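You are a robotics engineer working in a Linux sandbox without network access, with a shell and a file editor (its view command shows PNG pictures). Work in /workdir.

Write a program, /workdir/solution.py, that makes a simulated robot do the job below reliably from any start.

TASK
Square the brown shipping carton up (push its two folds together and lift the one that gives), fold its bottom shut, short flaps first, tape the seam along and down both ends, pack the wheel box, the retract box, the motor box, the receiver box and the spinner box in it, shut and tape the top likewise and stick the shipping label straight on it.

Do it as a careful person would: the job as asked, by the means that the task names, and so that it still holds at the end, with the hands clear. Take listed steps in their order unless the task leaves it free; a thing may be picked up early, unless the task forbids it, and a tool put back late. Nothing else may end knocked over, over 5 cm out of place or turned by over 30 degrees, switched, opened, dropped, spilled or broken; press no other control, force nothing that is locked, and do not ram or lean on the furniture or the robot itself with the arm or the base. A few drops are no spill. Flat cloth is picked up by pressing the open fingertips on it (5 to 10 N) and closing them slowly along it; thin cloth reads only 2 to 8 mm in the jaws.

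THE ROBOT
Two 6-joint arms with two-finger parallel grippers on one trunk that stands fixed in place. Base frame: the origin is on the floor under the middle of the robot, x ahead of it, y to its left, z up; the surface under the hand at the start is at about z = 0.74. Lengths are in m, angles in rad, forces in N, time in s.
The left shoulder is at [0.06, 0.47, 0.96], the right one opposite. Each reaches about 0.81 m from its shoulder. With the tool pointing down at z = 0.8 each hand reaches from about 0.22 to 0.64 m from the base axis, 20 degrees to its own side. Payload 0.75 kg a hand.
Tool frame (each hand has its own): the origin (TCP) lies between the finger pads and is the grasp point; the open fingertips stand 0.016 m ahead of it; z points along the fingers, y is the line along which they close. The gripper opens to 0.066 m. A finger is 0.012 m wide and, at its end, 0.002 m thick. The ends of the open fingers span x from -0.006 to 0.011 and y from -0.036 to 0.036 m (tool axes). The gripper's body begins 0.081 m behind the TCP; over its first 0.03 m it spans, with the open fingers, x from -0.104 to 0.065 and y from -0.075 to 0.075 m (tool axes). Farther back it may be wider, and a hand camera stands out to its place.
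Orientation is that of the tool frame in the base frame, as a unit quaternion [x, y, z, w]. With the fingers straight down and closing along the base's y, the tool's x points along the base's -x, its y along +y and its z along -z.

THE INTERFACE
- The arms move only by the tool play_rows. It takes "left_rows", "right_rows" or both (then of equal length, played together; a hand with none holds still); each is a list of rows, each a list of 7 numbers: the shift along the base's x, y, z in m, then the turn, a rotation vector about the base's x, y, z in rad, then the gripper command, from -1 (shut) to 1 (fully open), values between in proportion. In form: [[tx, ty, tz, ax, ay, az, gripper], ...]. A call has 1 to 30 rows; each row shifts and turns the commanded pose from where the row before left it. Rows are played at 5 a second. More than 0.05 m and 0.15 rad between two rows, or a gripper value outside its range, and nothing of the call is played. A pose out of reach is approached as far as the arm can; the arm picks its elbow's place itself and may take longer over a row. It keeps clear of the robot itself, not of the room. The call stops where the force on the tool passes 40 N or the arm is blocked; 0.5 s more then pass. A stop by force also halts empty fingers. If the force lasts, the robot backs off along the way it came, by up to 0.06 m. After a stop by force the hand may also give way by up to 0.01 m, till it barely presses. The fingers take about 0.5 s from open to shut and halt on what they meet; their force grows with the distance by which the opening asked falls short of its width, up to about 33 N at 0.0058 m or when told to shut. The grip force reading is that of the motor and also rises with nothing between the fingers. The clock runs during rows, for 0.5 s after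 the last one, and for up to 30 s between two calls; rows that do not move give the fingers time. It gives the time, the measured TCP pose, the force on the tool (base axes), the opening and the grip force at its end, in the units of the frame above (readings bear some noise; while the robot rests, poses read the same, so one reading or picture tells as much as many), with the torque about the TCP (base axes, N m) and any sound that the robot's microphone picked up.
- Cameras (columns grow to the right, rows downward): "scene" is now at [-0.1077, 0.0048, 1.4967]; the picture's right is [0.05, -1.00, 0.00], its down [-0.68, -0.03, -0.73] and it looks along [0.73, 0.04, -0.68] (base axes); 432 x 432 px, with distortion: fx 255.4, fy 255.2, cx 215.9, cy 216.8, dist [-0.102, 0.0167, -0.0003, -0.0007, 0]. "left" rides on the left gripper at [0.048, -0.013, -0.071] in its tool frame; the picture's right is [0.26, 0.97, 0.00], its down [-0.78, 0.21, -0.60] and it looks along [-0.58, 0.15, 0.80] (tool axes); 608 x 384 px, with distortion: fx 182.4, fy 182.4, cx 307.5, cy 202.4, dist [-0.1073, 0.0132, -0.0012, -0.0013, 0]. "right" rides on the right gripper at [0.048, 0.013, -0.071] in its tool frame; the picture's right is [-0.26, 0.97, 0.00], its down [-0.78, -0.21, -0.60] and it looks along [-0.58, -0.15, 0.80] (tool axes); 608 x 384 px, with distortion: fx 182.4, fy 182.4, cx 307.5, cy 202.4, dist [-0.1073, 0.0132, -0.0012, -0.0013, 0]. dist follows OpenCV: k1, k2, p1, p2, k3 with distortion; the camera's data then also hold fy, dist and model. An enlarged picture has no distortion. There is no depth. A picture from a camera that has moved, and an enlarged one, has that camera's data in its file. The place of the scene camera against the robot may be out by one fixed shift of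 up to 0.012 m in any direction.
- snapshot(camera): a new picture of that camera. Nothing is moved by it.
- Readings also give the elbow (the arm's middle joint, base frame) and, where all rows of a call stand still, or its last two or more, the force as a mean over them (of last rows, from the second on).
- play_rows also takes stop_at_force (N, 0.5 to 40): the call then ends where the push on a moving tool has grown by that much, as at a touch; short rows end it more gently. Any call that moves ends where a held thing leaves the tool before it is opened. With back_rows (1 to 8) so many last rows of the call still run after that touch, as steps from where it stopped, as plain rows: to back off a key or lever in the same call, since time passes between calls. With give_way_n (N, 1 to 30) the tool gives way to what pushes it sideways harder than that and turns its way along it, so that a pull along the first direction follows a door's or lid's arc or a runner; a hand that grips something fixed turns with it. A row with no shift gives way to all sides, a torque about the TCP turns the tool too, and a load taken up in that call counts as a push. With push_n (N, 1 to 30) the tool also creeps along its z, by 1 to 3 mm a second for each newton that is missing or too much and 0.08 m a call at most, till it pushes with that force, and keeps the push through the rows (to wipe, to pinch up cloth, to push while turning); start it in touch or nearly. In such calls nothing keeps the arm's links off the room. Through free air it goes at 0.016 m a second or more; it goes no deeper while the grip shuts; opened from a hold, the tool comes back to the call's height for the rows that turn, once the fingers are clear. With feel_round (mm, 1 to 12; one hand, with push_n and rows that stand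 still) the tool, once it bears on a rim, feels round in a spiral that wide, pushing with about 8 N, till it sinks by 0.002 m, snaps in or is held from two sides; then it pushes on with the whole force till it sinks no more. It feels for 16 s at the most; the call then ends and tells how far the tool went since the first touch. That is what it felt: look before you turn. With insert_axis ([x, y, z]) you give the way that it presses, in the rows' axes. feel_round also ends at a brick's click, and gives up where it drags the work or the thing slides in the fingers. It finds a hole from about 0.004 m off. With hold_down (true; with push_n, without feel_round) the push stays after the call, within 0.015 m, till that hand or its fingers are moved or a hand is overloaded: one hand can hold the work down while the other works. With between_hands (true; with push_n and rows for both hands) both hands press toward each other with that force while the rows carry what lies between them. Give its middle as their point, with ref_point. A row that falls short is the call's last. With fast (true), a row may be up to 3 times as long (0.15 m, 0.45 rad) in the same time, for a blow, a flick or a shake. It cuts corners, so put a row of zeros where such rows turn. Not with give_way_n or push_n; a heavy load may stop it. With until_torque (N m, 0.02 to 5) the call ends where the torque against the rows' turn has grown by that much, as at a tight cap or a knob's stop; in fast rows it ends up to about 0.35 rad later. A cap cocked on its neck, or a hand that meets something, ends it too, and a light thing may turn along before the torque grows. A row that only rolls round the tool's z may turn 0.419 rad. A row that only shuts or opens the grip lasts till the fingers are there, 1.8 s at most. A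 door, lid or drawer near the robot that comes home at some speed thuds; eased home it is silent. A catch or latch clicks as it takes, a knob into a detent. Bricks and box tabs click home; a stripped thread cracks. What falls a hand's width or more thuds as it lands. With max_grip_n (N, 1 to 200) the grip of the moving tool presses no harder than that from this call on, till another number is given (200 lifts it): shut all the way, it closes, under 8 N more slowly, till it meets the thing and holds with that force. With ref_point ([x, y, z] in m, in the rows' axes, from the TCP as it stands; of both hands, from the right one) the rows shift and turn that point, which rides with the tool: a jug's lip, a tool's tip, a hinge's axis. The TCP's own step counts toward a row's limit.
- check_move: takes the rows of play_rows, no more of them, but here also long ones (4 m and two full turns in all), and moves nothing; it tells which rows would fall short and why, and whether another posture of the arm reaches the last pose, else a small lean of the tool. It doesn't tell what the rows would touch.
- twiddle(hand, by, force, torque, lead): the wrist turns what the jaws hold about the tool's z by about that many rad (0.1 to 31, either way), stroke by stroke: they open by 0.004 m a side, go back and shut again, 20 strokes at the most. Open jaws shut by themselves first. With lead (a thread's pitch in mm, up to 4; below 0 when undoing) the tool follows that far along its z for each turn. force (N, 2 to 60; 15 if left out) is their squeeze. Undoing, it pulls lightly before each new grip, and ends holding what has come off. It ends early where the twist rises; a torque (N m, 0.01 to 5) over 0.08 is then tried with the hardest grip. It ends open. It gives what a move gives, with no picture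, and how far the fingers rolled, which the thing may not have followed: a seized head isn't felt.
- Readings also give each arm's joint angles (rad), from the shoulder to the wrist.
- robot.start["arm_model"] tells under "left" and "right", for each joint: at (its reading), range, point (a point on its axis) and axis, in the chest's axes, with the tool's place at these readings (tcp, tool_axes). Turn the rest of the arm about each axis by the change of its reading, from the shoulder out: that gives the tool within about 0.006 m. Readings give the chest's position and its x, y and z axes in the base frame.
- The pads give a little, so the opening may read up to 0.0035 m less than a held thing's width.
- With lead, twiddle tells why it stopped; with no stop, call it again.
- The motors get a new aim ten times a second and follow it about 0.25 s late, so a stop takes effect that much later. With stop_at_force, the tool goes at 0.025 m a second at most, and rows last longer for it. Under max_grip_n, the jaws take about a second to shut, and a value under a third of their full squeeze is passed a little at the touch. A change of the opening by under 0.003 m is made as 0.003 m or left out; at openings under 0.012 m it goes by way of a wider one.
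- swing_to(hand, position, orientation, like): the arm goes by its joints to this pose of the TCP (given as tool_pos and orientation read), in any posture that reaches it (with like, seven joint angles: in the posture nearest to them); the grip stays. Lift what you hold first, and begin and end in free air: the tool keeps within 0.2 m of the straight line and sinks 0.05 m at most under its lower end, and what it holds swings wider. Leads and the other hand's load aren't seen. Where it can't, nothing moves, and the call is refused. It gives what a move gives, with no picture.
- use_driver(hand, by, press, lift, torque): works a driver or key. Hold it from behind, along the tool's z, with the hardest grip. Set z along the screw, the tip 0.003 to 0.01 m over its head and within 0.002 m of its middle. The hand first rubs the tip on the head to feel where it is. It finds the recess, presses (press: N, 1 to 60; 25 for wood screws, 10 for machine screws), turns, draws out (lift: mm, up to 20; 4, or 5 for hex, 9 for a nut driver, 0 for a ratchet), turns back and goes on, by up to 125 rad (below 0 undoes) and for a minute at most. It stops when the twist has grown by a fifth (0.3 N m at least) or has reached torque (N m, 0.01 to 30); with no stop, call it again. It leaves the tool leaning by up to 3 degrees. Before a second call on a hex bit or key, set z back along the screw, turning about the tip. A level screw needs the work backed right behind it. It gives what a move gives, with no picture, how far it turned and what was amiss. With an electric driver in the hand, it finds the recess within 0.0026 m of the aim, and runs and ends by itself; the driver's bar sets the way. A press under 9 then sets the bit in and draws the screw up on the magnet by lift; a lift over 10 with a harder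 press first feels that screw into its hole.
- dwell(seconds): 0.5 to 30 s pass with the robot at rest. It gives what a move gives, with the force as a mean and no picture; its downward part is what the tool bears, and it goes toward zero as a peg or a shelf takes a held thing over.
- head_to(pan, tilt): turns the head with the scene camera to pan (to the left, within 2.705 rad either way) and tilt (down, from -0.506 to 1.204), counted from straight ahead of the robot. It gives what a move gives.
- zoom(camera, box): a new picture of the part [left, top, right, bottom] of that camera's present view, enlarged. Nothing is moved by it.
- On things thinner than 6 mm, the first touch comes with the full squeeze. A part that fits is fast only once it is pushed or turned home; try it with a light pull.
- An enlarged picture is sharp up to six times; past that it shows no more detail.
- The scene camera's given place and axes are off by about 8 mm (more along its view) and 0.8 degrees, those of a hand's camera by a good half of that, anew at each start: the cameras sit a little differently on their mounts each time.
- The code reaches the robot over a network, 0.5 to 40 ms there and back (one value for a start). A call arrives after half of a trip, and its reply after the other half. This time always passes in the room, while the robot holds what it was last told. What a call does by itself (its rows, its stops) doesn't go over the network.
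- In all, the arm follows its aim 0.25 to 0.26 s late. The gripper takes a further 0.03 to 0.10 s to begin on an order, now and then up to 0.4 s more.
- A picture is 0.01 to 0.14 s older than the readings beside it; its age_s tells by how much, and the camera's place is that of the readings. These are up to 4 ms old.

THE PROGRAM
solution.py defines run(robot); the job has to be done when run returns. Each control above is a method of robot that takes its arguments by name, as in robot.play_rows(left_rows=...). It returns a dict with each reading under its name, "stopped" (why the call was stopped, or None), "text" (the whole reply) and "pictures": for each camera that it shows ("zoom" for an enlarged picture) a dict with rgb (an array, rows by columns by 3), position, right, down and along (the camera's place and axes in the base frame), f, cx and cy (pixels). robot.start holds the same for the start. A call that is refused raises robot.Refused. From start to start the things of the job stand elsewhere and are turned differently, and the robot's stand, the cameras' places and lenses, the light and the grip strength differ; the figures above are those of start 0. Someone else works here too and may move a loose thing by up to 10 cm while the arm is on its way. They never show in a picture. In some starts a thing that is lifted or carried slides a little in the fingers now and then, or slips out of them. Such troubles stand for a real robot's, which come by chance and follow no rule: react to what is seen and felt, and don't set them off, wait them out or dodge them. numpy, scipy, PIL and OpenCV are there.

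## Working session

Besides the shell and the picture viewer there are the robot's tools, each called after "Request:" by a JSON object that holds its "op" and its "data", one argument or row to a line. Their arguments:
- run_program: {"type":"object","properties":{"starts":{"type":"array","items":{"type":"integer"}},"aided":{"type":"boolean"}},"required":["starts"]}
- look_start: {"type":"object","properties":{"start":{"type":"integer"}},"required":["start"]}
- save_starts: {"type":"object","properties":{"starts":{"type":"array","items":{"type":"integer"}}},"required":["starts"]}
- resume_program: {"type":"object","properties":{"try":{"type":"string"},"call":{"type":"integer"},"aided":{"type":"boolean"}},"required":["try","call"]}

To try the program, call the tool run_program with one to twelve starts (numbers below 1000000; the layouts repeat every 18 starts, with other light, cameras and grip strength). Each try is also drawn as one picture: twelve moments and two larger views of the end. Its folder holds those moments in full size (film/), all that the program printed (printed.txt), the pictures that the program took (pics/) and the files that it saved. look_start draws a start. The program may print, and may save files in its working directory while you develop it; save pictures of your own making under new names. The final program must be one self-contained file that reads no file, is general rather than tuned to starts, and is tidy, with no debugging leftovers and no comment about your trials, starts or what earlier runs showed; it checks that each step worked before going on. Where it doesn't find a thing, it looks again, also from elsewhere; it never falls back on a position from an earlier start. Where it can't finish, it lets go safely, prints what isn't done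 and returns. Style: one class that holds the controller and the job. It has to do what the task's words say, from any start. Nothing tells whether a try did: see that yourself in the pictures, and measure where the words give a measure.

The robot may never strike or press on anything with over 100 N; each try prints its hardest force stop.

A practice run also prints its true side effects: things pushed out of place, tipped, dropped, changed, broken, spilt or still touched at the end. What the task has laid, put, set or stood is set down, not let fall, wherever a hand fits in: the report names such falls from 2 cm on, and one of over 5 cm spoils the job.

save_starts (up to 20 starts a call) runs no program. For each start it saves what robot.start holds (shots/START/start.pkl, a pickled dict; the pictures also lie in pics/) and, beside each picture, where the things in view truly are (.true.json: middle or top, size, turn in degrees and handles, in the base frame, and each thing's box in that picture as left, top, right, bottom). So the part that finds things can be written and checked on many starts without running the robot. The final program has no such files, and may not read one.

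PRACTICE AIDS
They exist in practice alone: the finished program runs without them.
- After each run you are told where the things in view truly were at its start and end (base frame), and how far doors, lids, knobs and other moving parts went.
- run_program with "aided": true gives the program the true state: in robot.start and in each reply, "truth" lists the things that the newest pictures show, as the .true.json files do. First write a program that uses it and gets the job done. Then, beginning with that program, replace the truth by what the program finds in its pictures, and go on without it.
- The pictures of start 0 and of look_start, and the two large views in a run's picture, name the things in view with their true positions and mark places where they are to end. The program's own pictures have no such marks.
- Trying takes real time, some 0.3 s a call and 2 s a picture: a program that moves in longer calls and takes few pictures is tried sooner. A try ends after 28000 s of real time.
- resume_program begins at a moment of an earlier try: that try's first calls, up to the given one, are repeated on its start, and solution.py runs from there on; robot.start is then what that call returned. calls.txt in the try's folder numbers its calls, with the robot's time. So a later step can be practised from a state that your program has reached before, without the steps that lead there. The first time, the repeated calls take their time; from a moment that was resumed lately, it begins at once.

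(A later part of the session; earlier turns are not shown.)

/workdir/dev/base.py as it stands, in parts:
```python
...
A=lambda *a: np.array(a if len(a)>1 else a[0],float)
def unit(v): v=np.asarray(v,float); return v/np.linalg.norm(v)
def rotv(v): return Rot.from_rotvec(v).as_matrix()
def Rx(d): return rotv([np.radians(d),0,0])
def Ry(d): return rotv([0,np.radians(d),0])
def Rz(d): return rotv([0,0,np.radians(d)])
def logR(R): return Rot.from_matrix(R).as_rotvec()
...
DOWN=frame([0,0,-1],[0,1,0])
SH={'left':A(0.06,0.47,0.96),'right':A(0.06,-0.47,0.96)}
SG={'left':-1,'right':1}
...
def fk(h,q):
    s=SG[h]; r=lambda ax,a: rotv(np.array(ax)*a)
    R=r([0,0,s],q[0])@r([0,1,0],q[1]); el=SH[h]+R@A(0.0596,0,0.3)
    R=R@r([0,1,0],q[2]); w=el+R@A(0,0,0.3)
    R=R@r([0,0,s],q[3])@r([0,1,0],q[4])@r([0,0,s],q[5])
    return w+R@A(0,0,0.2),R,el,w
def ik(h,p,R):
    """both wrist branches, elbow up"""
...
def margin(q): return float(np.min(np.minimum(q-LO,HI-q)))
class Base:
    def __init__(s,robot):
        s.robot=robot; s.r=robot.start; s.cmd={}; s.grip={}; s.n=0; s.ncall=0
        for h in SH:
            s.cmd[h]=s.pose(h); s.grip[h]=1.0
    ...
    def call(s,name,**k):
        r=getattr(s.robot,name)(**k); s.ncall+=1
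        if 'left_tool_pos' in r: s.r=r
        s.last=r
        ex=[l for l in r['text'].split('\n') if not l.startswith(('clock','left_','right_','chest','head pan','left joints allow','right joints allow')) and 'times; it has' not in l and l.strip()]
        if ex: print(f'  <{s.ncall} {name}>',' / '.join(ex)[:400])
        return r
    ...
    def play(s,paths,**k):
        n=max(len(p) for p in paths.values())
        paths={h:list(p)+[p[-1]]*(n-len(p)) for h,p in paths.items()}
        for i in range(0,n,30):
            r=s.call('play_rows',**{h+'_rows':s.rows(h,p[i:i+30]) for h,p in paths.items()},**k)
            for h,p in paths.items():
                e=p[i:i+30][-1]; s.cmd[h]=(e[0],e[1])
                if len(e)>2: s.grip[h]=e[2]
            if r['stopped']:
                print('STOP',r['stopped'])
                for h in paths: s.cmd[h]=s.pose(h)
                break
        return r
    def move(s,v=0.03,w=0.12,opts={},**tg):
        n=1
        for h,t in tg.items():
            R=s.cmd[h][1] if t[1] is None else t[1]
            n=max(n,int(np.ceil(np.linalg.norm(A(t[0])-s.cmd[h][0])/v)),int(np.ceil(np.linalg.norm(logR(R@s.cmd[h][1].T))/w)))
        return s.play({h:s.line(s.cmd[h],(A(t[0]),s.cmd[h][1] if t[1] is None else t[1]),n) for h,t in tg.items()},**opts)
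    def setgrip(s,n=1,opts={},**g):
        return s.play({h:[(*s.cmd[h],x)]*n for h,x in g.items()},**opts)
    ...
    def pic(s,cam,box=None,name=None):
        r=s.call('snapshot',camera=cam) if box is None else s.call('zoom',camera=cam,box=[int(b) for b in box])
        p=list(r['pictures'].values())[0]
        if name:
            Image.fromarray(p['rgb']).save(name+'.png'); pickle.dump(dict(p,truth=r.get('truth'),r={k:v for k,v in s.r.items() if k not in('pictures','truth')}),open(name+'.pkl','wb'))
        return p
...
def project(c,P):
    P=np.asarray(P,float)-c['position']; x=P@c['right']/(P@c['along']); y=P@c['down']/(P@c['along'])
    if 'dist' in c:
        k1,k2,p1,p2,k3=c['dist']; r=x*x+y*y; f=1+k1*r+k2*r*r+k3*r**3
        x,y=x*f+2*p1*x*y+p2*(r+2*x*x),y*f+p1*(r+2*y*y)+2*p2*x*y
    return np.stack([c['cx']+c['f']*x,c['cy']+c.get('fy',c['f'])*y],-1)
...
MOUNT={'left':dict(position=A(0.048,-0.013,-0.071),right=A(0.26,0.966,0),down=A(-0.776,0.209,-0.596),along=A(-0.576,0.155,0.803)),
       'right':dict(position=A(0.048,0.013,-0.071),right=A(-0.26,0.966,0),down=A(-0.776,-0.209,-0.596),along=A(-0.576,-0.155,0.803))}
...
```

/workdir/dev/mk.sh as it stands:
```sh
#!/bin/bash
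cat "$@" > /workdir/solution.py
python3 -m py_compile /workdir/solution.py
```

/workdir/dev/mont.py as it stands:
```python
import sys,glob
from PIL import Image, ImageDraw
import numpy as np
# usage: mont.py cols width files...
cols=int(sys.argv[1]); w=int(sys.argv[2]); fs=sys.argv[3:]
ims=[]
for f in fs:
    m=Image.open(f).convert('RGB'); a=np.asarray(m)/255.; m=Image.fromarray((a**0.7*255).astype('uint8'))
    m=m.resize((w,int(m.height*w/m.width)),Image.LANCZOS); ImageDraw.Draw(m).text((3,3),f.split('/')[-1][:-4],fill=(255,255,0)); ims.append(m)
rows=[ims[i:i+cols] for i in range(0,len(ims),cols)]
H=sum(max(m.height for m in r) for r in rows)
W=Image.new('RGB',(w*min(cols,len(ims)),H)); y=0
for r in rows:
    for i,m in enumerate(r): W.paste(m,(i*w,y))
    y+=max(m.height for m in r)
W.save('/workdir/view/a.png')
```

View /workdir/view/a.png

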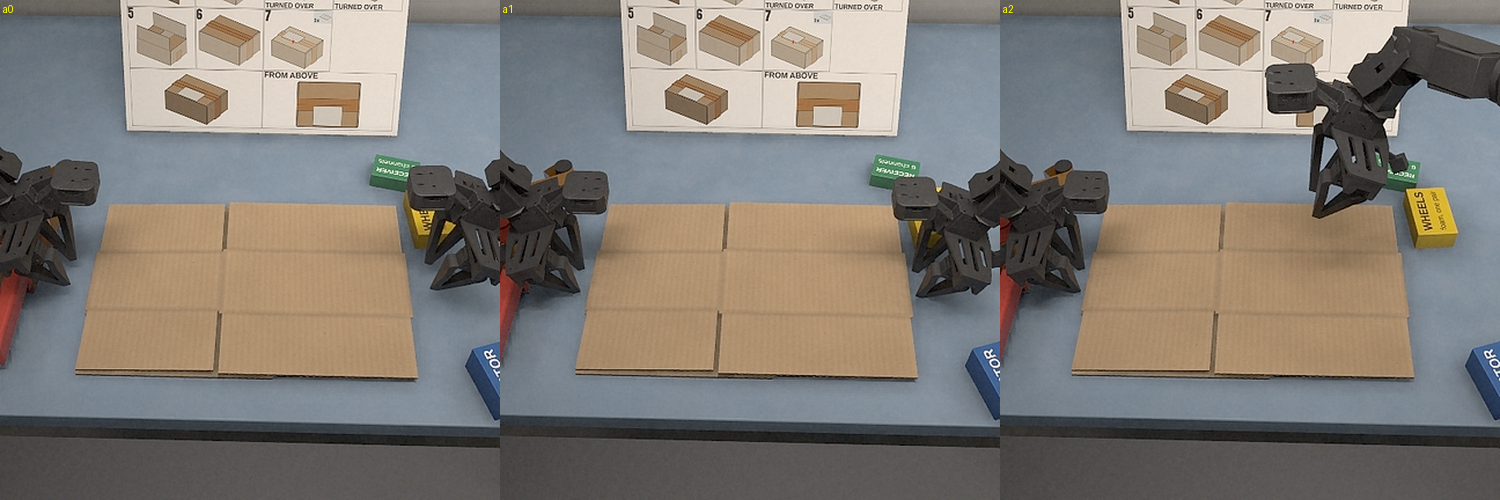

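```bash
cd /workdir/dev; python3 - <<'EOF'
t=open('base.py').read()
t=t.replace("and 'times; it has' not in l and l.strip()]","and 'times; it has' not in l and l.strip() not in ('','taken')]")
t=t.replace("""            if r['stopped']:
                print('STOP',r['stopped'])
""","""            s.log.append(({h:s.cmd[h] for h in SH},{k:v for k,v in r.items() if k not in('pictures','text')}))
            if r['stopped'] or 'out of reach' in r['text']:
                print('STOP',r['stopped'])
""")
t=t.replace("s.n=0; s.ncall=0","s.n=0; s.ncall=0; s.log=[]")
t+='''
def best_q(h,p,R,near):
    c=[q for q in ik(h,A(p),R) if margin(q)>0.02]
    return min(c,key=lambda q:np.abs(q-near).sum()) if c else None
def jpath(h,q0,q1,v=0.04,w=0.13):
    ts=np.linspace(0,1,41); P=[fk(h,q0+(q1-q0)*t) for t in ts]
    d=max(max(np.linalg.norm(a[0]-b[0])/v,np.linalg.norm(logR(a[1]@b[1].T))/w) for a,b in zip(P,P[1:]))
    n=max(1,int(np.ceil(d*40)))
    return [fk(h,q0+(q1-q0)*t)[:2] for t in np.arange(1,n+1)/n]
def jmove(s,v=0.04,**tg):
    paths={}
    for h,t in tg.items():
        q0=best_q(h,*s.cmd[h],s.q(h)); q1=best_q(h,t[0],t[1],q0) if isinstance(t,tuple) else t
        if q1 is None: raise RuntimeError(f'unreachable {h} {t}')
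        paths[h]=jpath(h,q0,q1,v)
    return s.play(paths)
'''
open('base.py','w').write(t)
EOF
cat > e4.py <<'EOF'
def run(robot):
    s=Base(robot); rng=np.random.default_rng(1)
    n=0
    for i in range(16):
        tg={}
        for h in SH:
            g=-SG[h]
            while True:
                p=A(rng.uniform(0.28,0.55),g*rng.uniform(0.12,0.36),rng.uniform(0.90,1.02))
                R=Rz(-g*rng.uniform(-10,110))@Ry(rng.uniform(-45,25))@Rx(rng.uniform(-20,20))@DOWN@Rz(rng.uniform(-50,50))
                q=best_q(h,p,R,s.q(h))
                if q is None or q[4]<0.3 or margin(q)<0.1: continue
                m=MOUNT[h]; c=p+R@m['position']; a=R@(m['along']*0.9-m['down']*0.44); hit=c+a*(0.75-c[2])/a[2]
                if a[2]<-0.6 and np.linalg.norm(hit[:2]-A(0.435,0.02+g*0.1))<0.1 and all(f[0][2]>0.88 and g*f[0][1]>0.1 for f in jpath(h,s.q(h),q)): break
            tg[h]=q
        jmove(s,**tg)
        if i%4==0: s.setgrip(3,left=1,right=1)
        for h in SH: s.pic(h,name=f'{h}{i}')
        s.move(**{h:(s.cmd[h][0]+rng.normal(size=3)*0.012,rotv(rng.normal(size=3)*0.05)@s.cmd[h][1]) for h in SH})
        s.move(**{h:(s.cmd[h][0]+rng.normal(size=3)*0.004,rotv(rng.normal(size=3)*0.02)@s.cmd[h][1]) for h in SH})
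    pickle.dump(s.log,open('log.pkl','wb'))
EOF
./mk.sh base.py e4.py
```

```text
(no output)
```

Request:
{"op": "run_program", "data": {
  "starts": [5,23]
}}

```text
start 5: the program ran to its end; ended at 81 s after 84 calls; force stops 0; side effects: none; picture: runs/007_start5/film.png
truly, at the start (base frame, m): wheel box middle [0.549, -0.226, 0.755], turned 5.0 degrees; brown shipping carton inside top [0.39, 0.105, 0.828], turned -90.0 degrees; retract box middle [0.455, -0.412, 0.756], turned -5.0 degrees; motor box middle [0.296, -0.28, 0.76], turned 18.0 degrees; receiver box middle [0.636, -0.187, 0.752], turned 76.0 degrees; spinner box middle [0.356, -0.363, 0.761], turned -173.0 degrees; shipping label middle [0.52, 0.465, 0.815], turned -90.0 degrees; brown shipping carton left wall middle [0.435, 0.14, 0.749], turned to 2.0 degrees (shut 90.0, open 0.0); brown shipping carton left bottom flap middle [0.345, 0.14, 0.749], turned to 0.0 degrees (shut 90.0, open 0.0); brown shipping carton front bottom flap middle [0.341, 0.105, 0.742], turned to 0.0 degrees (shut 90.0, open 0.0); brown shipping carton left top flap middle [0.525, 0.14, 0.749], turned to 0.0 degrees (shut 90.0, open 0.0); red tape gun middle [0.454, 0.33, 0.769], turned 0.0 degrees; brown shipping carton back bottom flap middle [0.341, -0.065, 0.752], turned to 0.0 degrees (shut 90.0, open 0.0); brown shipping carton back wall middle [0.435, -0.065, 0.752], turned to 178.0 degrees (shut 90.0, open 0.0); brown shipping carton back top flap middle [0.529, -0.065, 0.752], turned to 0.0 degrees (shut 90.0, open 0.0); label feeder middle [0.546, 0.465, 0.777], turned -90.0 degrees
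truly, at the end (base frame, m): wheel box middle [0.549, -0.226, 0.755], turned 5.0 degrees; brown shipping carton inside top [0.39, 0.105, 0.828], turned -90.0 degrees; retract box middle [0.455, -0.412, 0.756], turned -5.0 degrees; motor box middle [0.296, -0.28, 0.76], turned 18.0 degrees; receiver box middle [0.636, -0.187, 0.752], turned 76.0 degrees; spinner box middle [0.356, -0.363, 0.761], turned -173.0 degrees; shipping label middle [0.52, 0.465, 0.815], turned -90.0 degrees; red tape gun middle [0.454, 0.33, 0.769], turned 0.0 degrees; brown shipping carton left wall middle [0.435, 0.14, 0.749], turned to 2.0 degrees (shut 90.0, open 0.0); brown shipping carton left bottom flap middle [0.345, 0.14, 0.749], turned to 0.0 degrees (shut 90.0, open 0.0); brown shipping carton left top flap middle [0.525, 0.14, 0.749], turned to 0.0 degrees (shut 90.0, open 0.0); brown shipping carton front bottom flap middle [0.341, 0.105, 0.742], turned to 0.0 degrees (shut 90.0, open 0.0); brown shipping carton back wall middle [0.435, -0.065, 0.752], turned to 178.0 degrees (shut 90.0, open 0.0); brown shipping carton back top flap middle [0.529, -0.065, 0.752], turned to 0.0 degrees (shut 90.0, open 0.0); brown shipping carton front top flap middle [0.529, 0.105, 0.742], turned to 0.0 degrees (shut 90.0, open 0.0); brown shipping carton back bottom flap middle [0.341, -0.065, 0.752], turned to 0.0 degrees (shut 90.0, open 0.0)
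truly, parts that move: brown shipping carton left wall turns from 90 (shut) to 0 (open) degrees: 2 at the start, 2 to 2 on the way, 2 at the end; brown shipping carton left bottom flap turns from 90 (shut) to 0 (open) degrees: 0 at the start, 0 to 0 on the way, 0 at the end; brown shipping carton front bottom flap turns from 90 (shut) to 0 (open) degrees: 0 at the start, 0 to 0 on the way, 0 at the end; brown shipping carton left top flap turns from 90 (shut) to 0 (open) degrees: 0 at the start, 0 to 0 on the way, 0 at the end; brown shipping carton back bottom flap turns from 90 (shut) to 0 (open) degrees: 0 at the start, 0 to 0 on the way, 0 at the end; brown shipping carton back wall turns from 90 (shut) to 0 (open) degrees: 178 at the start, 178 to 178 on the way, 178 at the end; brown shipping carton back top flap turns from 90 (shut) to 0 (open) degrees: 0 at the start, 0 to 0 on the way, 0 at the end; brown shipping carton front top flap turns from 90 (shut) to 0 (open) degrees: 0 at the start, 0 to 0 on the way, 0 at the end

start 23: the program ran to its end; ended at 82 s after 84 calls; force stops 0; side effects: none; picture: runs/007_start23/film.png
truly, at the start (base frame, m): wheel box middle [0.549, -0.226, 0.755], turned 5.0 degrees; brown shipping carton inside top [0.39, 0.105, 0.828], turned -90.0 degrees; retract box middle [0.455, -0.412, 0.756], turned -5.0 degrees; motor box middle [0.296, -0.28, 0.76], turned 18.0 degrees; receiver box middle [0.636, -0.187, 0.752], turned 76.0 degrees; spinner box middle [0.356, -0.363, 0.761], turned -173.0 degrees; shipping label middle [0.52, 0.465, 0.815], turned -90.0 degrees; brown shipping carton left bottom flap middle [0.345, 0.14, 0.749], turned to 0.0 degrees (shut 90.0, open 0.0); brown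 shipping carton front bottom flap middle [0.341, 0.105, 0.742], turned to 0.0 degrees (shut 90.0, open 0.0); brown shipping carton back bottom flap middle [0.341, -0.065, 0.752], turned to 0.0 degrees (shut 90.0, open 0.0); brown shipping carton left wall middle [0.435, 0.14, 0.749], turned to 2.0 degrees (shut 90.0, open 0.0); brown shipping carton back wall middle [0.435, -0.065, 0.752], turned to 178.0 degrees (shut 90.0, open 0.0); brown shipping carton back top flap middle [0.529, -0.065, 0.752], turned to 0.0 degrees (shut 90.0, open 0.0); brown shipping carton left top flap middle [0.525, 0.14, 0.749], turned to 0.0 degrees (shut 90.0, open 0.0); red tape gun middle [0.454, 0.33, 0.769], turned 0.0 degrees; label feeder middle [0.546, 0.465, 0.777], turned -90.0 degrees
truly, at the end (base frame, m): wheel box middle [0.549, -0.226, 0.755], turned 5.0 degrees; brown shipping carton inside top [0.39, 0.105, 0.828], turned -90.0 degrees; retract box middle [0.455, -0.412, 0.756], turned -5.0 degrees; motor box middle [0.296, -0.28, 0.76], turned 18.0 degrees; receiver box middle [0.636, -0.187, 0.752], turned 76.0 degrees; spinner box middle [0.356, -0.363, 0.761], turned -173.0 degrees; shipping label middle [0.52, 0.465, 0.815], turned -90.0 degrees; red tape gun middle [0.454, 0.33, 0.769], turned 0.0 degrees; brown shipping carton left wall middle [0.435, 0.14, 0.749], turned to 2.0 degrees (shut 90.0, open 0.0); brown shipping carton left bottom flap middle [0.345, 0.14, 0.749], turned to 0.0 degrees (shut 90.0, open 0.0); brown shipping carton left top flap middle [0.525, 0.14, 0.749], turned to 0.0 degrees (shut 90.0, open 0.0); brown shipping carton front bottom flap middle [0.341, 0.105, 0.742], turned to 0.0 degrees (shut 90.0, open 0.0); brown shipping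 carton back wall middle [0.435, -0.065, 0.752], turned to 178.0 degrees (shut 90.0, open 0.0); brown shipping carton front top flap middle [0.529, 0.105, 0.742], turned to 0.0 degrees (shut 90.0, open 0.0); brown shipping carton back top flap middle [0.529, -0.065, 0.752], turned to 0.0 degrees (shut 90.0, open 0.0); brown shipping carton back bottom flap middle [0.341, -0.065, 0.752], turned to 0.0 degrees (shut 90.0, open 0.0)
truly, parts that move: brown shipping carton left bottom flap turns from 90 (shut) to 0 (open) degrees: 0 at the start, 0 to 0 on the way, 0 at the end; brown shipping carton front bottom flap turns from 90 (shut) to 0 (open) degrees: 0 at the start, 0 to 0 on the way, 0 at the end; brown shipping carton back bottom flap turns from 90 (shut) to 0 (open) degrees: 0 at the start, 0 to 0 on the way, 0 at the end; brown shipping carton left wall turns from 90 (shut) to 0 (open) degrees: 2 at the start, 2 to 2 on the way, 2 at the end; brown shipping carton back wall turns from 90 (shut) to 0 (open) degrees: 178 at the start, 178 to 178 on the way, 178 at the end; brown shipping carton back top flap turns from 90 (shut) to 0 (open) degrees: 0 at the start, 0 to 0 on the way, 0 at the end; brown shipping carton left top flap turns from 90 (shut) to 0 (open) degrees: 0 at the start, 0 to 0 on the way, 0 at the end; brown shipping carton front top flap turns from 90 (shut) to 0 (open) degrees: 0 at the start, 0 to 0 on the way, 0 at the end
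```

```bash
ls /workdir/runs
```

```text
002_start0
003_start0
004_start5
005_start5
006_start5
007_start23
007_start5
```

```bash
cd /workdir/dev; cat >> base.py <<'EOF'
def jac(h,q):
    p,R=fk(h,q)[:2]; J=np.zeros((6,6))
    for i in range(6):
        d=np.zeros(6); d[i]=1e-6; p2,R2=fk(h,q+d)[:2]; J[:3,i]=(p2-p)/1e-6; J[3:,i]=logR(R2@R.T)/1e-6
    return J
EOF
cat > sysid.py <<'EOF'
from base import *
import sys
log=pickle.load(open(sys.argv[1],'rb'))
cv=np.zeros((900,1500,3),'uint8')+255
for hi,h in enumerate(SH):
    E=[];T=[];D=[];prev=None;Q=[];FK=[]
    for cmd,r in log:
        q=np.delete(A(r[h+'_joint angles']),2); p=A(r[h+'_tool_pos']); R=Rot.from_quat(r[h+'_orientation']).as_matrix()
        qc=best_q(h,*cmd[h],q); qm=best_q(h,p,R,q)
        FK.append(np.r_[(fk(h,q)[0]-p)*1000,np.degrees(logR(fk(h,q)[1]@R.T))])
        E.append(qc-qm); T.append(jac(h,q).T@np.r_[r[h+'_contact_force'],r[h+'_wrist_torque']]); D.append(q-(prev if prev is not None else q)); prev=q; Q.append(q)
    E,T,D,Q=map(np.array,(E,T,D,Q))
    print(h,'fk',np.mean(FK,0),np.std(FK,0))
    for j in range(6):
        k=np.polyfit(E[:,j],T[:,j],1); m=np.abs(D[:,j])>0.01
        print(j,'kp',k.round(2),'res',np.std(np.polyval(k,E[:,j])-T[:,j]).round(3),'e+',np.mean(E[m&(D[:,j]>0),j]).round(4),np.std(E[m&(D[:,j]>0),j]).round(4),'e-',np.mean(E[m&(D[:,j]<0),j]).round(4),np.std(E[m&(D[:,j]<0),j]).round(4),'tau+',np.mean(T[m&(D[:,j]>0),j]).round(3),np.std(T[m&(D[:,j]>0),j]).round(3),'tau-',np.mean(T[m&(D[:,j]<0),j]).round(3),np.std(T[m&(D[:,j]<0),j]).round(3))
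EOF
python3 sysid.py ../runs/007_start5/log.pkl; python3 sysid.py ../runs/007_start23/log.pkl; cd ../runs/007_start5; cat printed.txt; python3 ../../dev/mont.py 4 400 left[0-3].png right[0-3].png
```

```text
left fk [ 0.061  -0.0767 -0.2185  0.0213  0.0055 -0.0394] [0.2215 0.2613 0.3652 0.066  0.078  0.0701]
0 kp [-14.04   0.15] res 0.584 e+ 0.0041 0.005 e- 0.0025 0.0045 tau+ 0.134 0.45 tau- 0.212 0.499
1 kp [-4.6   0.29] res 0.617 e+ -0.0026 0.0086 e- -0.0241 0.0134 tau+ 0.365 0.558 tau- 0.372 0.67
2 kp [-54.86   0.68] res 1.795 e+ 0.0189 0.0131 e- 0.006 0.0119 tau+ -1.992 0.793 tau- 1.936 0.674
3 kp [-0.67 -0.05] res 0.198 e+ -0.0045 0.0113 e- -0.0091 0.0148 tau+ -0.127 0.179 tau- 0.015 0.138
4 kp [9.56 0.16] res 1.331 e+ -0.0171 0.0167 e- -0.0221 0.0144 tau+ 1.087 0.816 tau- -0.946 1.078
5 kp [-0.86 -0.  ] res 0.044 e+ -0.0006 0.0138 e- -0.0003 0.013 tau+ 0.018 0.043 tau- -0.009 0.044
right fk [ 0.0512  0.0888 -0.2603 -0.0405 -0.0039  0.0557] [0.2672 0.2766 0.3463 0.0702 0.0643 0.0685]
0 kp [-5.71 -0.11] res 0.548 e+ 0.0051 0.0055 e- 0.0012 0.0059 tau+ -0.367 0.38 tau- -0.004 0.575
1 kp [3.03 0.26] res 0.664 e+ -0.0005 0.0119 e- -0.0306 0.0142 tau+ 0.387 0.745 tau- 0.065 0.566
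2 kp [-57.26   0.51] res 1.92 e+ 0.0199 0.0156 e- 0.006 0.0171 tau+ -2.137 0.83 tau- 2.198 0.546
3 kp [-0.98 -0.  ] res 0.167 e+ 0.0001 0.0129 e- -0.0166 0.0137 tau+ -0.022 0.142 tau- 0.071 0.152
4 kp [29.84  0.24] res 1.516 e+ -0.0117 0.0154 e- -0.0236 0.0151 tau+ 1.055 1.046 tau- -1.545 0.911
5 kp [ 1.67 -0.01] res 0.038 e+ 0.0067 0.0163 e- -0.0037 0.0138 tau+ 0.021 0.039 tau- -0.03 0.043
left fk [-0.0028 -0.0782 -0.283   0.018   0.0026 -0.0537] [0.2221 0.2369 0.2748 0.0587 0.0657 0.0745]
0 kp [1.58 0.13] res 0.607 e+ 0.0049 0.0044 e- 0.0039 0.0043 tau+ 0.152 0.48 tau- 0.232 0.633
1 kp [-0.38  0.38] res 0.66 e+ -0.0007 0.0082 e- -0.0218 0.01 tau+ 0.459 0.59 tau- 0.397 0.699
2 kp [-64.91   0.6 ] res 1.74 e+ 0.0144 0.011 e- 0.0003 0.0138 tau+ -1.818 0.876 tau- 1.963 0.731
3 kp [-1.13 -0.07] res 0.191 e+ -0.0051 0.0113 e- -0.0099 0.0125 tau+ -0.103 0.217 tau- -0.005 0.108
4 kp [9.84 0.25] res 1.343 e+ -0.0143 0.0195 e- -0.0204 0.0149 tau+ 1.028 0.823 tau- -0.738 1.234
5 kp [-0.6 -0. ] res 0.043 e+ 0.001 0.0121 e- 0.0019 0.0134 tau+ 0.016 0.037 tau- -0.025 0.039
right fk [-0.0263  0.1171 -0.2753 -0.0352  0.0068  0.0549] [0.2801 0.2887 0.3609 0.0629 0.066  0.0618]
0 kp [-19.53  -0.02] res 0.531 e+ 0.0067 0.0057 e- 0.0035 0.0049 tau+ -0.271 0.41 tau- -0.004 0.522
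1 kp [-4.45  0.09] res 0.602 e+ 0.0018 0.0155 e- -0.0279 0.0156 tau+ 0.362 0.529 tau- 0.132 0.476
2 kp [-32.14   0.01] res 1.961 e+ 0.0205 0.0169 e- 0.0054 0.0232 tau+ -2.146 0.805 tau- 1.979 0.735
3 kp [0.17 0.03] res 0.148 e+ -0.0019 0.014 e- -0.0178 0.0138 tau+ -0.007 0.125 tau- 0.098 0.137
4 kp [17.21 -0.03] res 1.522 e+ -0.0156 0.0191 e- -0.0252 0.0158 tau+ 1.012 1.127 tau- -1.584 0.841
5 kp [ 1.36 -0.01] res 0.034 e+ 0.0092 0.0177 e- -0.0005 0.0148 tau+ 0.013 0.034 tau- -0.026 0.037
```

View /workdir/view/a.png

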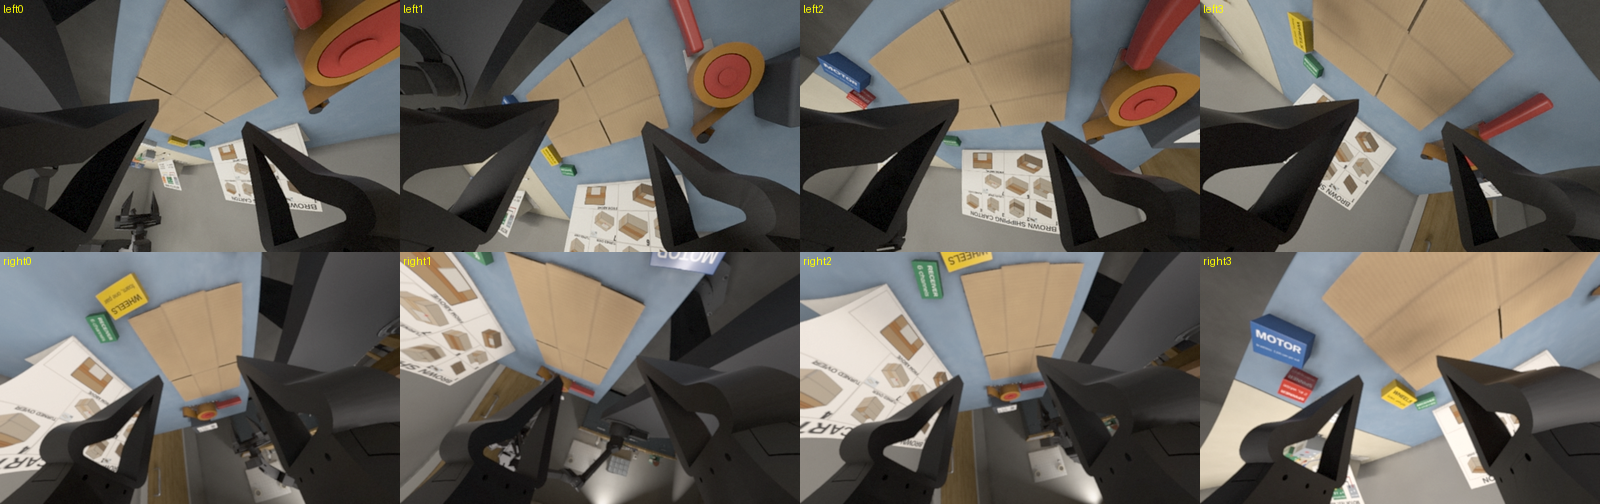

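```bash
cd /workdir/dev; cat > sysid2.py <<'EOF'
from base import *
import sys
log=pickle.load(open(sys.argv[1],'rb'))
h=sys.argv[2]; prev=None
for cmd,r in log[:int(sys.argv[3])]:
    q=np.delete(A(r[h+'_joint angles']),2); p=A(r[h+'_tool_pos']); R=Rot.from_quat(r[h+'_orientation']).as_matrix()
    qc=best_q(h,*cmd[h],q); qm=best_q(h,p,R,q)
    d=qc-prev if prev is not None else qc*0; prev=qc
    f=lambda v,n=5: ''.join(f'{x:{n}.0f}' for x in v)
    print(f(d*1000,6),'| eq',f((qm-qc)*1000,4),'| ep',f((p-cmd[h][0])*1000,4),'er',f(logR(R@cmd[h][1].T)*1000,4),'| tau',f(jac(h,q).T@np.r_[r[h+'_contact_force'],r[h+'_wrist_torque']]*10,4))
EOF
python3 sysid2.py ../runs/007_start5/log.pkl right 36
```

```text
     0     0     0     0     0    -0 | eq   -7  12 -16  15  28  -2 | ep   -1  -1  -0 er    1  27  -0 | tau    3   6  23  -3  15  -0
     0     0     0     0     0     0 | eq   -7  13 -17  15  28  -2 | ep   -1  -1  -0 er    1  27  -0 | tau   -2   8  25  -5  15  -0
   -21   -34    15   -32   -32   -10 | eq   -7  41 -29  19  33  -6 | ep    1   1 -10 er   -6  47   3 | tau   -4   6 -15   1 -15   0
    -2    22   -11    16     7     4 | eq   -5  18 -20  14  26  -5 | ep    0   0  -2 er    1  26   4 | tau    1   2   7  -2   4  -0
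   103  -471   948   306  -807  -855 | eq  -12  19 -26  -1  49  -1 | ep    1  -0  -1 er  -11  34  10 | tau   -7  -1 -22   0 -11  -1
   -60     1   -49    29   124   -96 | eq   -1  15 -10 -13  34  12 | ep   -3  -1  -4 er  -19  33  10 | tau    0   9   9  -3   1  -1
     0    -9    -4   -13     4    27 | eq   -6  22 -14   1  41  -3 | ep   -3  -1  -5 er  -15  40  14 | tau   -1  11   4  -1  -3  -0
  -129   858 -1552  -189   956   781 | eq   -4  29 -42  16  35   8 | ep    0   0  -3 er    3  26   3 | tau   15   7  24   3  25  -0
    18   -69    77    16   -34    60 | eq   -6  66 -73  13  52   3 | ep    4   1 -14 er  -10  43  11 | tau  -11 -11 -33  -0 -32   0
    -1   -59    91    -7   -82   -34 | eq   -5  51 -43  19  36   2 | ep    2   2 -14 er   -4  46   9 | tau   -9 -12 -35   2 -32   1
   428  -248   819  -573  -576  2518 | eq    3  19   1  -7   2   6 | ep   -1  -1  -9 er  -19   9  -1 | tau    0   3 -24  -1 -16   1
   -36   -18    18    41    29   -13 | eq    5  19   0 -14  -3  12 | ep   -0   0  -8 er  -17   2  -0 | tau    2   9 -11  -1 -12  -0
   -15    17    -3    25   -14   -15 | eq    7   2   4 -17   6  15 | ep   -2  -1  -2 er  -16  -4  -2 | tau    4   1   6   1   5  -0
   -74  -496   474   437  -231 -1684 | eq   -3  15  -9  11   9  -8 | ep    1   2  -3 er   -3  15   2 | tau    1   4 -15   1  -9  -1
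     0     0     0     0     0     0 | eq   -3  15  -9  11   9  -8 | ep    1   1  -3 er   -3  15   2 | tau   -1   4 -17   0 -10  -1
    41    81    26     5  -155   -34 | eq   -7  -3 -12  15  20 -14 | ep    1   0   4 er    5   8   3 | tau   -4 -12  -9  -1  -1  -1
    17    17   -34   -43    47    46 | eq  -10  -9  10  29   4 -29 | ep   -2  -3   1 er    9   9   3 | tau    4   2  17   1   8   1
    64   261  -434  -285   505   445 | eq   -4  -5   4   9   1  -9 | ep   -1  -1   1 er    4   6   1 | tau   -3   7  26  -2  13  -0
   -35    51   -58    55    31  -160 | eq   -7  -0   2  14   3 -12 | ep   -0  -1  -0 er    5  12   1 | tau    1   7  23  -1  12  -0
   -11    21   -31    49    14   -27 | eq   -1  -2   3   3   2   0 | ep   -1  -1   0 er    0   4  -2 | tau    1   5  23  -1  13  -0
  -160   591  -987  -117   629  -371 | eq   -8  26 -48  21  32  -2 | ep    1   1  -0 er   10  21  -5 | tau   -2  19  33   1  28  -0
   -37  -162   316    28  -256    16 | eq   -7  38 -21  11  19  -6 | ep    0  -1 -14 er  -13  36  -1 | tau    4  -7 -34   0 -29  -0
   -23   -48    65    27   -56   -25 | eq   -5  37 -21  13  22   1 | ep   -1  -1 -13 er  -12  39  -7 | tau   -1  -5 -35  -1 -29  -0
  -242  -499   768   547  -439 -1664 | eq    2  37 -34 -15  42  17 | ep    1   1  -7 er  -21  42  13 | tau   -7   5 -20   1 -15  -0
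   -21   -26    62    53    -8   -75 | eq    2  34 -29 -13  33  19 | ep    1   1  -6 er  -16  38   8 | tau   -9   5 -21   1 -15  -1
     3   -38    37     1   -23    15 | eq   -1  35 -34 -11  44   9 | ep    1   1  -5 er  -14  39  19 | tau   -8   3 -20   1 -13  -1
    -8   516  -902  -265   597  1299 | eq   -2  11 -15  15  21   4 | ep   -1   1  -0 er    8  22   1 | tau    9  10  27  -1  20  -0
     0     0     0     0     0     0 | eq   -3  11 -14  15  19   4 | ep   -1   1  -0 er    9  20  -0 | tau    9   8  27  -0  21  -0
    45   -22    59   -50   -76    75 | eq   -3  35 -29  19  29  -1 | ep   -0   2  -8 er    5  38   5 | tau   -1  -8 -29   4 -23  -0
    12    -8     7   -15     6    52 | eq   -4  39 -23  14  21   0 | ep    1   1 -12 er   -1  39   1 | tau   -6   2 -28   2 -27   0
  -173  -189   382   203  -176  -605 | eq   -3  34 -19   5  29  12 | ep   -0  -0  -9 er   -4  46  -2 | tau   -5   3 -19   1 -16  -0
    75   -24    13   -31   -45    97 | eq   -1  38 -23  18  30  -4 | ep   -0   3  -9 er    7  44  11 | tau   -9   3 -21   2 -16  -0
    -0    -8    31    24   -19    24 | eq   -2  36 -24   6  27   1 | ep    1   1  -9 er   -3  38   8 | tau   -7   3 -25   2 -20  -0
   269  -653   708  -132  -577  1858 | eq    2   6  -5  -5  -0   9 | ep    1   1  -1 er   -2   3  -3 | tau   -6   2 -16   1 -10   1
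   -64    22    31   126   -48  -202 | eq   11 -12  -4 -23   1  32 | ep   -1   1   5 er   -0  -8  -7 | tau    2  -7  -6   0   1  -1
   -42    13     5    72    21   -89 | eq    9 -12  -3 -18  -5  25 | ep   -0   1   5 er    1 -12  -6 | tau    2 -11 -11   1  -3  -0
```

```bash
cd /workdir/dev; cat > calib.py <<'EOF'
from base import *
from scipy.optimize import least_squares
from scipy.ndimage import map_coordinates
import sys
def moved(c,d,about):
    R=rotv(d[3:]); c=dict(c)
    c['position']=about+R@(c['position']-about)+d[:3]
    for k in('right','down','along'): c[k]=R@c[k]
    return c
X0=0.435; a=0.0467+0.085; b=0.0507+0.085
# (p0,p1) pairs with the carton on the left of the direction; low and high alternatives by z
SEG=[((X0-b,0.052),(X0-b,-0.18),0.742,0.754),((X0-b,0.22),(X0-b,0.06),0.740,0.750),((X0+b,-0.18),(X0+b,0.052),0.742,0.754),((X0+b,0.06),(X0+b,0.22),0.740,0.750),
     ((X0-0.045,-0.185),(X0+0.045,-0.185),0.746,0.754),((X0+0.045,0.225),(X0-0.045,0.225),0.740,0.748),
     ((X0-0.13,-0.182),(X0-0.055,-0.182),0.746,0.754),((X0+0.055,-0.182),(X0+0.13,-0.182),0.746,0.754),
     ((X0-0.055,0.222),(X0-0.13,0.222),0.740,0.748),((X0+0.13,0.222),(X0+0.055,0.222),0.740,0.748)]
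def fitcam(c,about,draw=None):
    im=cv2.GaussianBlur(c['rgb'].astype('f4'),(0,0),0.7); S=im.sum(2)+10; ch=(im[...,0]-im[...,2])/S
    P=[];Tn=[]
    for p0,p1,zl,zh in SEG:
        p0,p1=A(p0),A(p1); t=unit(p1-p0); out=A(t[1],-t[0])
        z=zl if (c['position'][:2]-p0)@out>0 else zh
        for u in np.linspace(0.03,0.97,int(np.linalg.norm(p1-p0)/0.005)): P.append([*(p0+(p1-p0)*u),z]); Tn.append([*t,0])
    P,Tn=A(P),A(Tn); O=np.cross(Tn,[0,0,1]); d=np.zeros(6)
    for W in (25,18,12,8,5,4,3):
        cc=moved(c,d,about); uv=project(cc,P); t=project(cc,P+Tn*1e-3)-uv; t/=np.linalg.norm(t,axis=1)[:,None]; n=t[:,::-1]*A(1,-1)
        n*=np.sign(((project(cc,P+O*1e-3)-uv)*n).sum(1))[:,None]
        k=np.arange(-W-3,W+3.01,0.5); G=uv[:,None]+n[:,None]*k[None,:,None]
        pr=map_coordinates(ch,[G[...,1],G[...,0]],order=1,cval=0); br=map_coordinates(S,[G[...,1],G[...,0]],order=1,cval=0)
        sc=(pr[:,4:-8]-pr[:,8:-4])*(pr[:,:-12]>0.08)*(pr[:,12:]<-0.03)*(br[:,:-12]>130)*(br[:,12:]>130)
        j=sc.argmax(1); ok=(sc.max(1)>0.1)&((P-cc['position'])@cc['along']>0.05)
        tg=uv+n*k[6:-6][j][:,None]
        if ok.sum()<20: return None
        f=lambda d: np.r_[((project(moved(c,d,about),P[ok])-tg[ok])*n[ok]).sum(1),d[:3]/0.02,d[3:]/0.1]
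        r=least_squares(f,d,loss='soft_l1',f_scale=0.7,x_scale=0.01); d=r.x
    sd=np.sqrt(np.diag(np.linalg.inv(r.jac.T@r.jac)))
    if draw:
        o=c['rgb'].copy()
        for u,k_ in zip(project(moved(c,d,about),P),ok): cv2.circle(o,tuple(int(round(x)) for x in np.clip(u,-1e4,1e4)),1,(0,255,0) if k_ else (255,0,0),-1)
        Image.fromarray(o).save(draw)
    return d,sd,ok.sum(),np.std(r.fun[:-6])
if __name__=='__main__':
  out={}
  for run in sys.argv[1:]:
    log=pickle.load(open(run+'/log.pkl','rb'))
    for h in SH:
        for i in range(16):
            c=pickle.load(open(f'{run}/{h}{i}.pkl','rb')); r=c['r']; p=A(r[h+'_tool_pos']); R=Rot.from_quat(r[h+'_orientation']).as_matrix()
            cmd=[l for l in log if l[1]['clock']<=r['clock']+0.01][-1][0][h]
            f=fitcam(c,p,f'/tmp/{h}{i}.png')
            if f is None: continue
            d,sd,n,e=f; g=lambda v,n=4: ''.join(f'{x:{n}.0f}' for x in v)
            q=np.delete(A(r[h+'_joint angles']),2)
            out[run,h,i]=(q,p,R,cmd,d,sd,n,e)
            if run==sys.argv[1]: print(h[0],f'{i:2}','true-read mm',g(d[:3]*1e3),'mrad',g(d[3:]*1e3),'sd',g(sd*1e3,3),n,f'{e:.1f}','| read-cmd',g((p-cmd[0])*1e3),g(logR(R@cmd[1].T)*1e3),'| dq',g(np.linalg.solve(jac(h,q),d)*1e3))
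  pickle.dump(out,open('calib.pkl','wb'))
EOF
python3 calib.py ../runs/007_start5 ../runs/007_start23;  python3 mont.py 4 400 /tmp/left[0-3].png /tmp/right[0-3].png
```

```text
l  0 true-read mm    6  -5  -3 mrad   18  52  13 sd   2  1  2  3  9  2 189 0.5 | read-cmd   -1  -0  -0   -3  30 -14 | dq    1  45 -59 -49  57  77
l  1 true-read mm    4  -7  -3 mrad   46  46  14 sd   6  1  1  4 21  2 197 0.4 | read-cmd   -0   1   1  -14  17   7 | dq   14  80-124  -9  90  66
l  2 true-read mm   10  -2  -4 mrad   28  47  25 sd   1  1  1  4  4  2 178 0.4 | read-cmd   -2   1  -5   -0  21  -5 | dq  -17  53 -75  17  74  -0
l  3 true-read mm    8   2  -7 mrad   12  32  17 sd   4  2  3  6 17  5 153 0.3 | read-cmd   -1   1  -8   14   5   5 | dq  -22  34 -29  27  24 -19
l  4 true-read mm    0  -5   2 mrad   16  44   1 sd   2  1  1  2  6  2 233 0.6 | read-cmd   -2  -1   3   -7  25   5 | dq   17  15 -33 -19  29  60
l  5 true-read mm   13  -4   1 mrad   39  79  15 sd   3  1  1  5 11  2 192 0.4 | read-cmd   -2  -1  -7   -1  29   3 | dq  -10  97-141   2 128  32
l  6 true-read mm   -1  -2 -12 mrad   52  59  13 sd   4  1  2  4 16  2 195 0.4 | read-cmd   -1  -1  -2   -0  26  12 | dq   11 128-207  -1 132  87
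l  7 true-read mm   69 -21 -28 mrad  100 262  -7 sd   3  1  3  6 12  3 181 1.4 | read-cmd    0  -2  -8   -2  50   1 | dq  -38 468-646  20 460  11
l  8 true-read mm   13  -1  -0 mrad   31  27  35 sd   1  2  2  6  5  2 199 0.3 | read-cmd    1  -1  -2    9   2  -8 | dq  -33  49 -69  24  53 -28
l  9 true-read mm   -4   2  -2 mrad   28  -3  24 sd   7  4  1 15 23  7 106 0.3 | read-cmd   -1   1   1   13 -13  -2 | dq    9  -4  17 -20   6  34
l 10 true-read mm   10  -6  -0 mrad   43  47  29 sd   2  1  2  5  9  2 212 0.4 | read-cmd    2  -1  -0   11  34   2 | dq   -4  72 -89 -12  76  41
l 11 true-read mm    1  -4  -3 mrad   25  34  22 sd   3  0  1  3  9  3 205 0.6 | read-cmd   -2  -1   5    2  28  -8 | dq   17  29 -36 -35  31  70
l 12 true-read mm   -0  -5  -1 mrad   30  40  11 sd   3  1  2  3 10  2 204 0.5 | read-cmd   -1   0   1   -9  26  -5 | dq   18  31 -55 -23  44  60
l 13 true-read mm    9  -2  -3 mrad   33  39  27 sd   2  1  2  4  8  2 185 0.3 | read-cmd    1  -0  -1    3  28  -6 | dq  -13  56 -63   2  59  12
l 14 true-read mm    0  -5  -0 mrad   35  41  14 sd   2  0  1  2  6  2 228 0.7 | read-cmd   -3   1   2    7  30  -8 | dq   21  19 -41 -40  30  86
l 15 true-read mm   -3   3 -11 mrad   12 -11  11 sd  11  2  8  8 58  6 113 0.4 | read-cmd   -0  -0  -3   14   9   5 | dq   10   6  35 -40 -42  46
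r  0 true-read mm  -75   7 -12 mrad   -5-195  35 sd  11  3  6  8 41  5 173 2.4 | read-cmd   -1  -1  -0    1  27  -0 | dq  141-327 536 -99-389  23
r  1 true-read mm    2  -8  -1 mrad   28  16  42 sd   1  0  1  2  5  2 244 0.4 | read-cmd    1  -0  -1  -11  34  10 | dq  -59   1   9 114  39-169
r  2 true-read mm   -6 -11   1 mrad   54  19  75 sd   2  1  2  3  7  2 223 0.4 | read-cmd    0   0  -3    3  26   3 | dq  -36 -57 116  66 -28-114
r  3 true-read mm    6  -2   4 mrad    2  73  23 sd   2  1  2  2 10  2 131 0.4 | read-cmd   -1  -1  -9  -19   9  -1 | dq  -42  20 -59  97  63-124
r  4 true-read mm   -6  -4  -3 mrad   29   9  42 sd   1  1  3  3  7  2 220 0.3 | read-cmd    1   1  -3   -3  15   2 | dq  -25 -17  38  84 -12-117
r  5 true-read mm   -9  -6  -8 mrad   25  20  43 sd   4  1  6  4 21  3 171 0.3 | read-cmd   -1  -1   1    4   6   1 | dq   -9 -28  67  40 -47 -63
r  6 true-read mm   -2  -7   1 mrad   50  76  60 sd   3  1  1  4 12  2 186 0.4 | read-cmd    1   1  -0   10  21  -5 | dq  -34  -9  13  72  21 -88
r  7 true-read mm    2  -8   2 mrad   54  13  50 sd   2  0  1  2  6  2 247 0.5 | read-cmd    1   1  -7  -21  42  13 | dq  -49  11  -5  70  44-117
r  8 true-read mm   -6  -7   4 mrad   69  16  65 sd   2  1  2  3  8  2 211 0.3 | read-cmd   -1   1  -0    9  20  -0 | dq  -32 -25  44  63   7-100
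r  9 true-read mm   -6  -5   6 mrad   68  -6  52 sd   2  1  1  2  7  2 202 0.3 | read-cmd   -0  -0  -9   -4  46  -2 | dq  -30 -20  33  60  14-102
r 10 true-read mm   -2  -0  -0 mrad   25  -0  40 sd   2  1  2  3  6  2 202 0.3 | read-cmd    1   1  -1   -2   3  -3 | dq  -26  -6  14  81   1-108
r 11 true-read mm   -4 -10  -4 mrad   -3  39  27 sd   1  1  2  3  4  2 193 0.3 | read-cmd   -1  -2   1    8  19  -3 | dq  -23 -22  35  56  -8 -77
r 12 true-read mm  -12  -7  -1 mrad   43  21  60 sd   4  1  1  5 13  2 181 0.3 | read-cmd   -0  -2   0    1  13  -3 | dq  -19 -60 102  58 -51 -83
r 13 true-read mm    4  -4   7 mrad   61  -0  39 sd   2  0  1  2  6  2 219 0.6 | read-cmd   -1   0  -8   -5  37  11 | dq  -41   4  -5  68  57-109
r 14 true-read mm   -8  -4 -16 mrad   -3  -5  20 sd   2  1  4  4 15  2 198 0.3 | read-cmd    1   0  -2   -2  22   3 | dq   11  -3  63 -23 -60  18
r 15 true-read mm   16  -3   1 mrad   55  78  49 sd  12  1  3  7 47  5 134 0.3 | read-cmd   -1  -0  -1  -16  -7   1 | dq  -62  76-114 100 102-114
```

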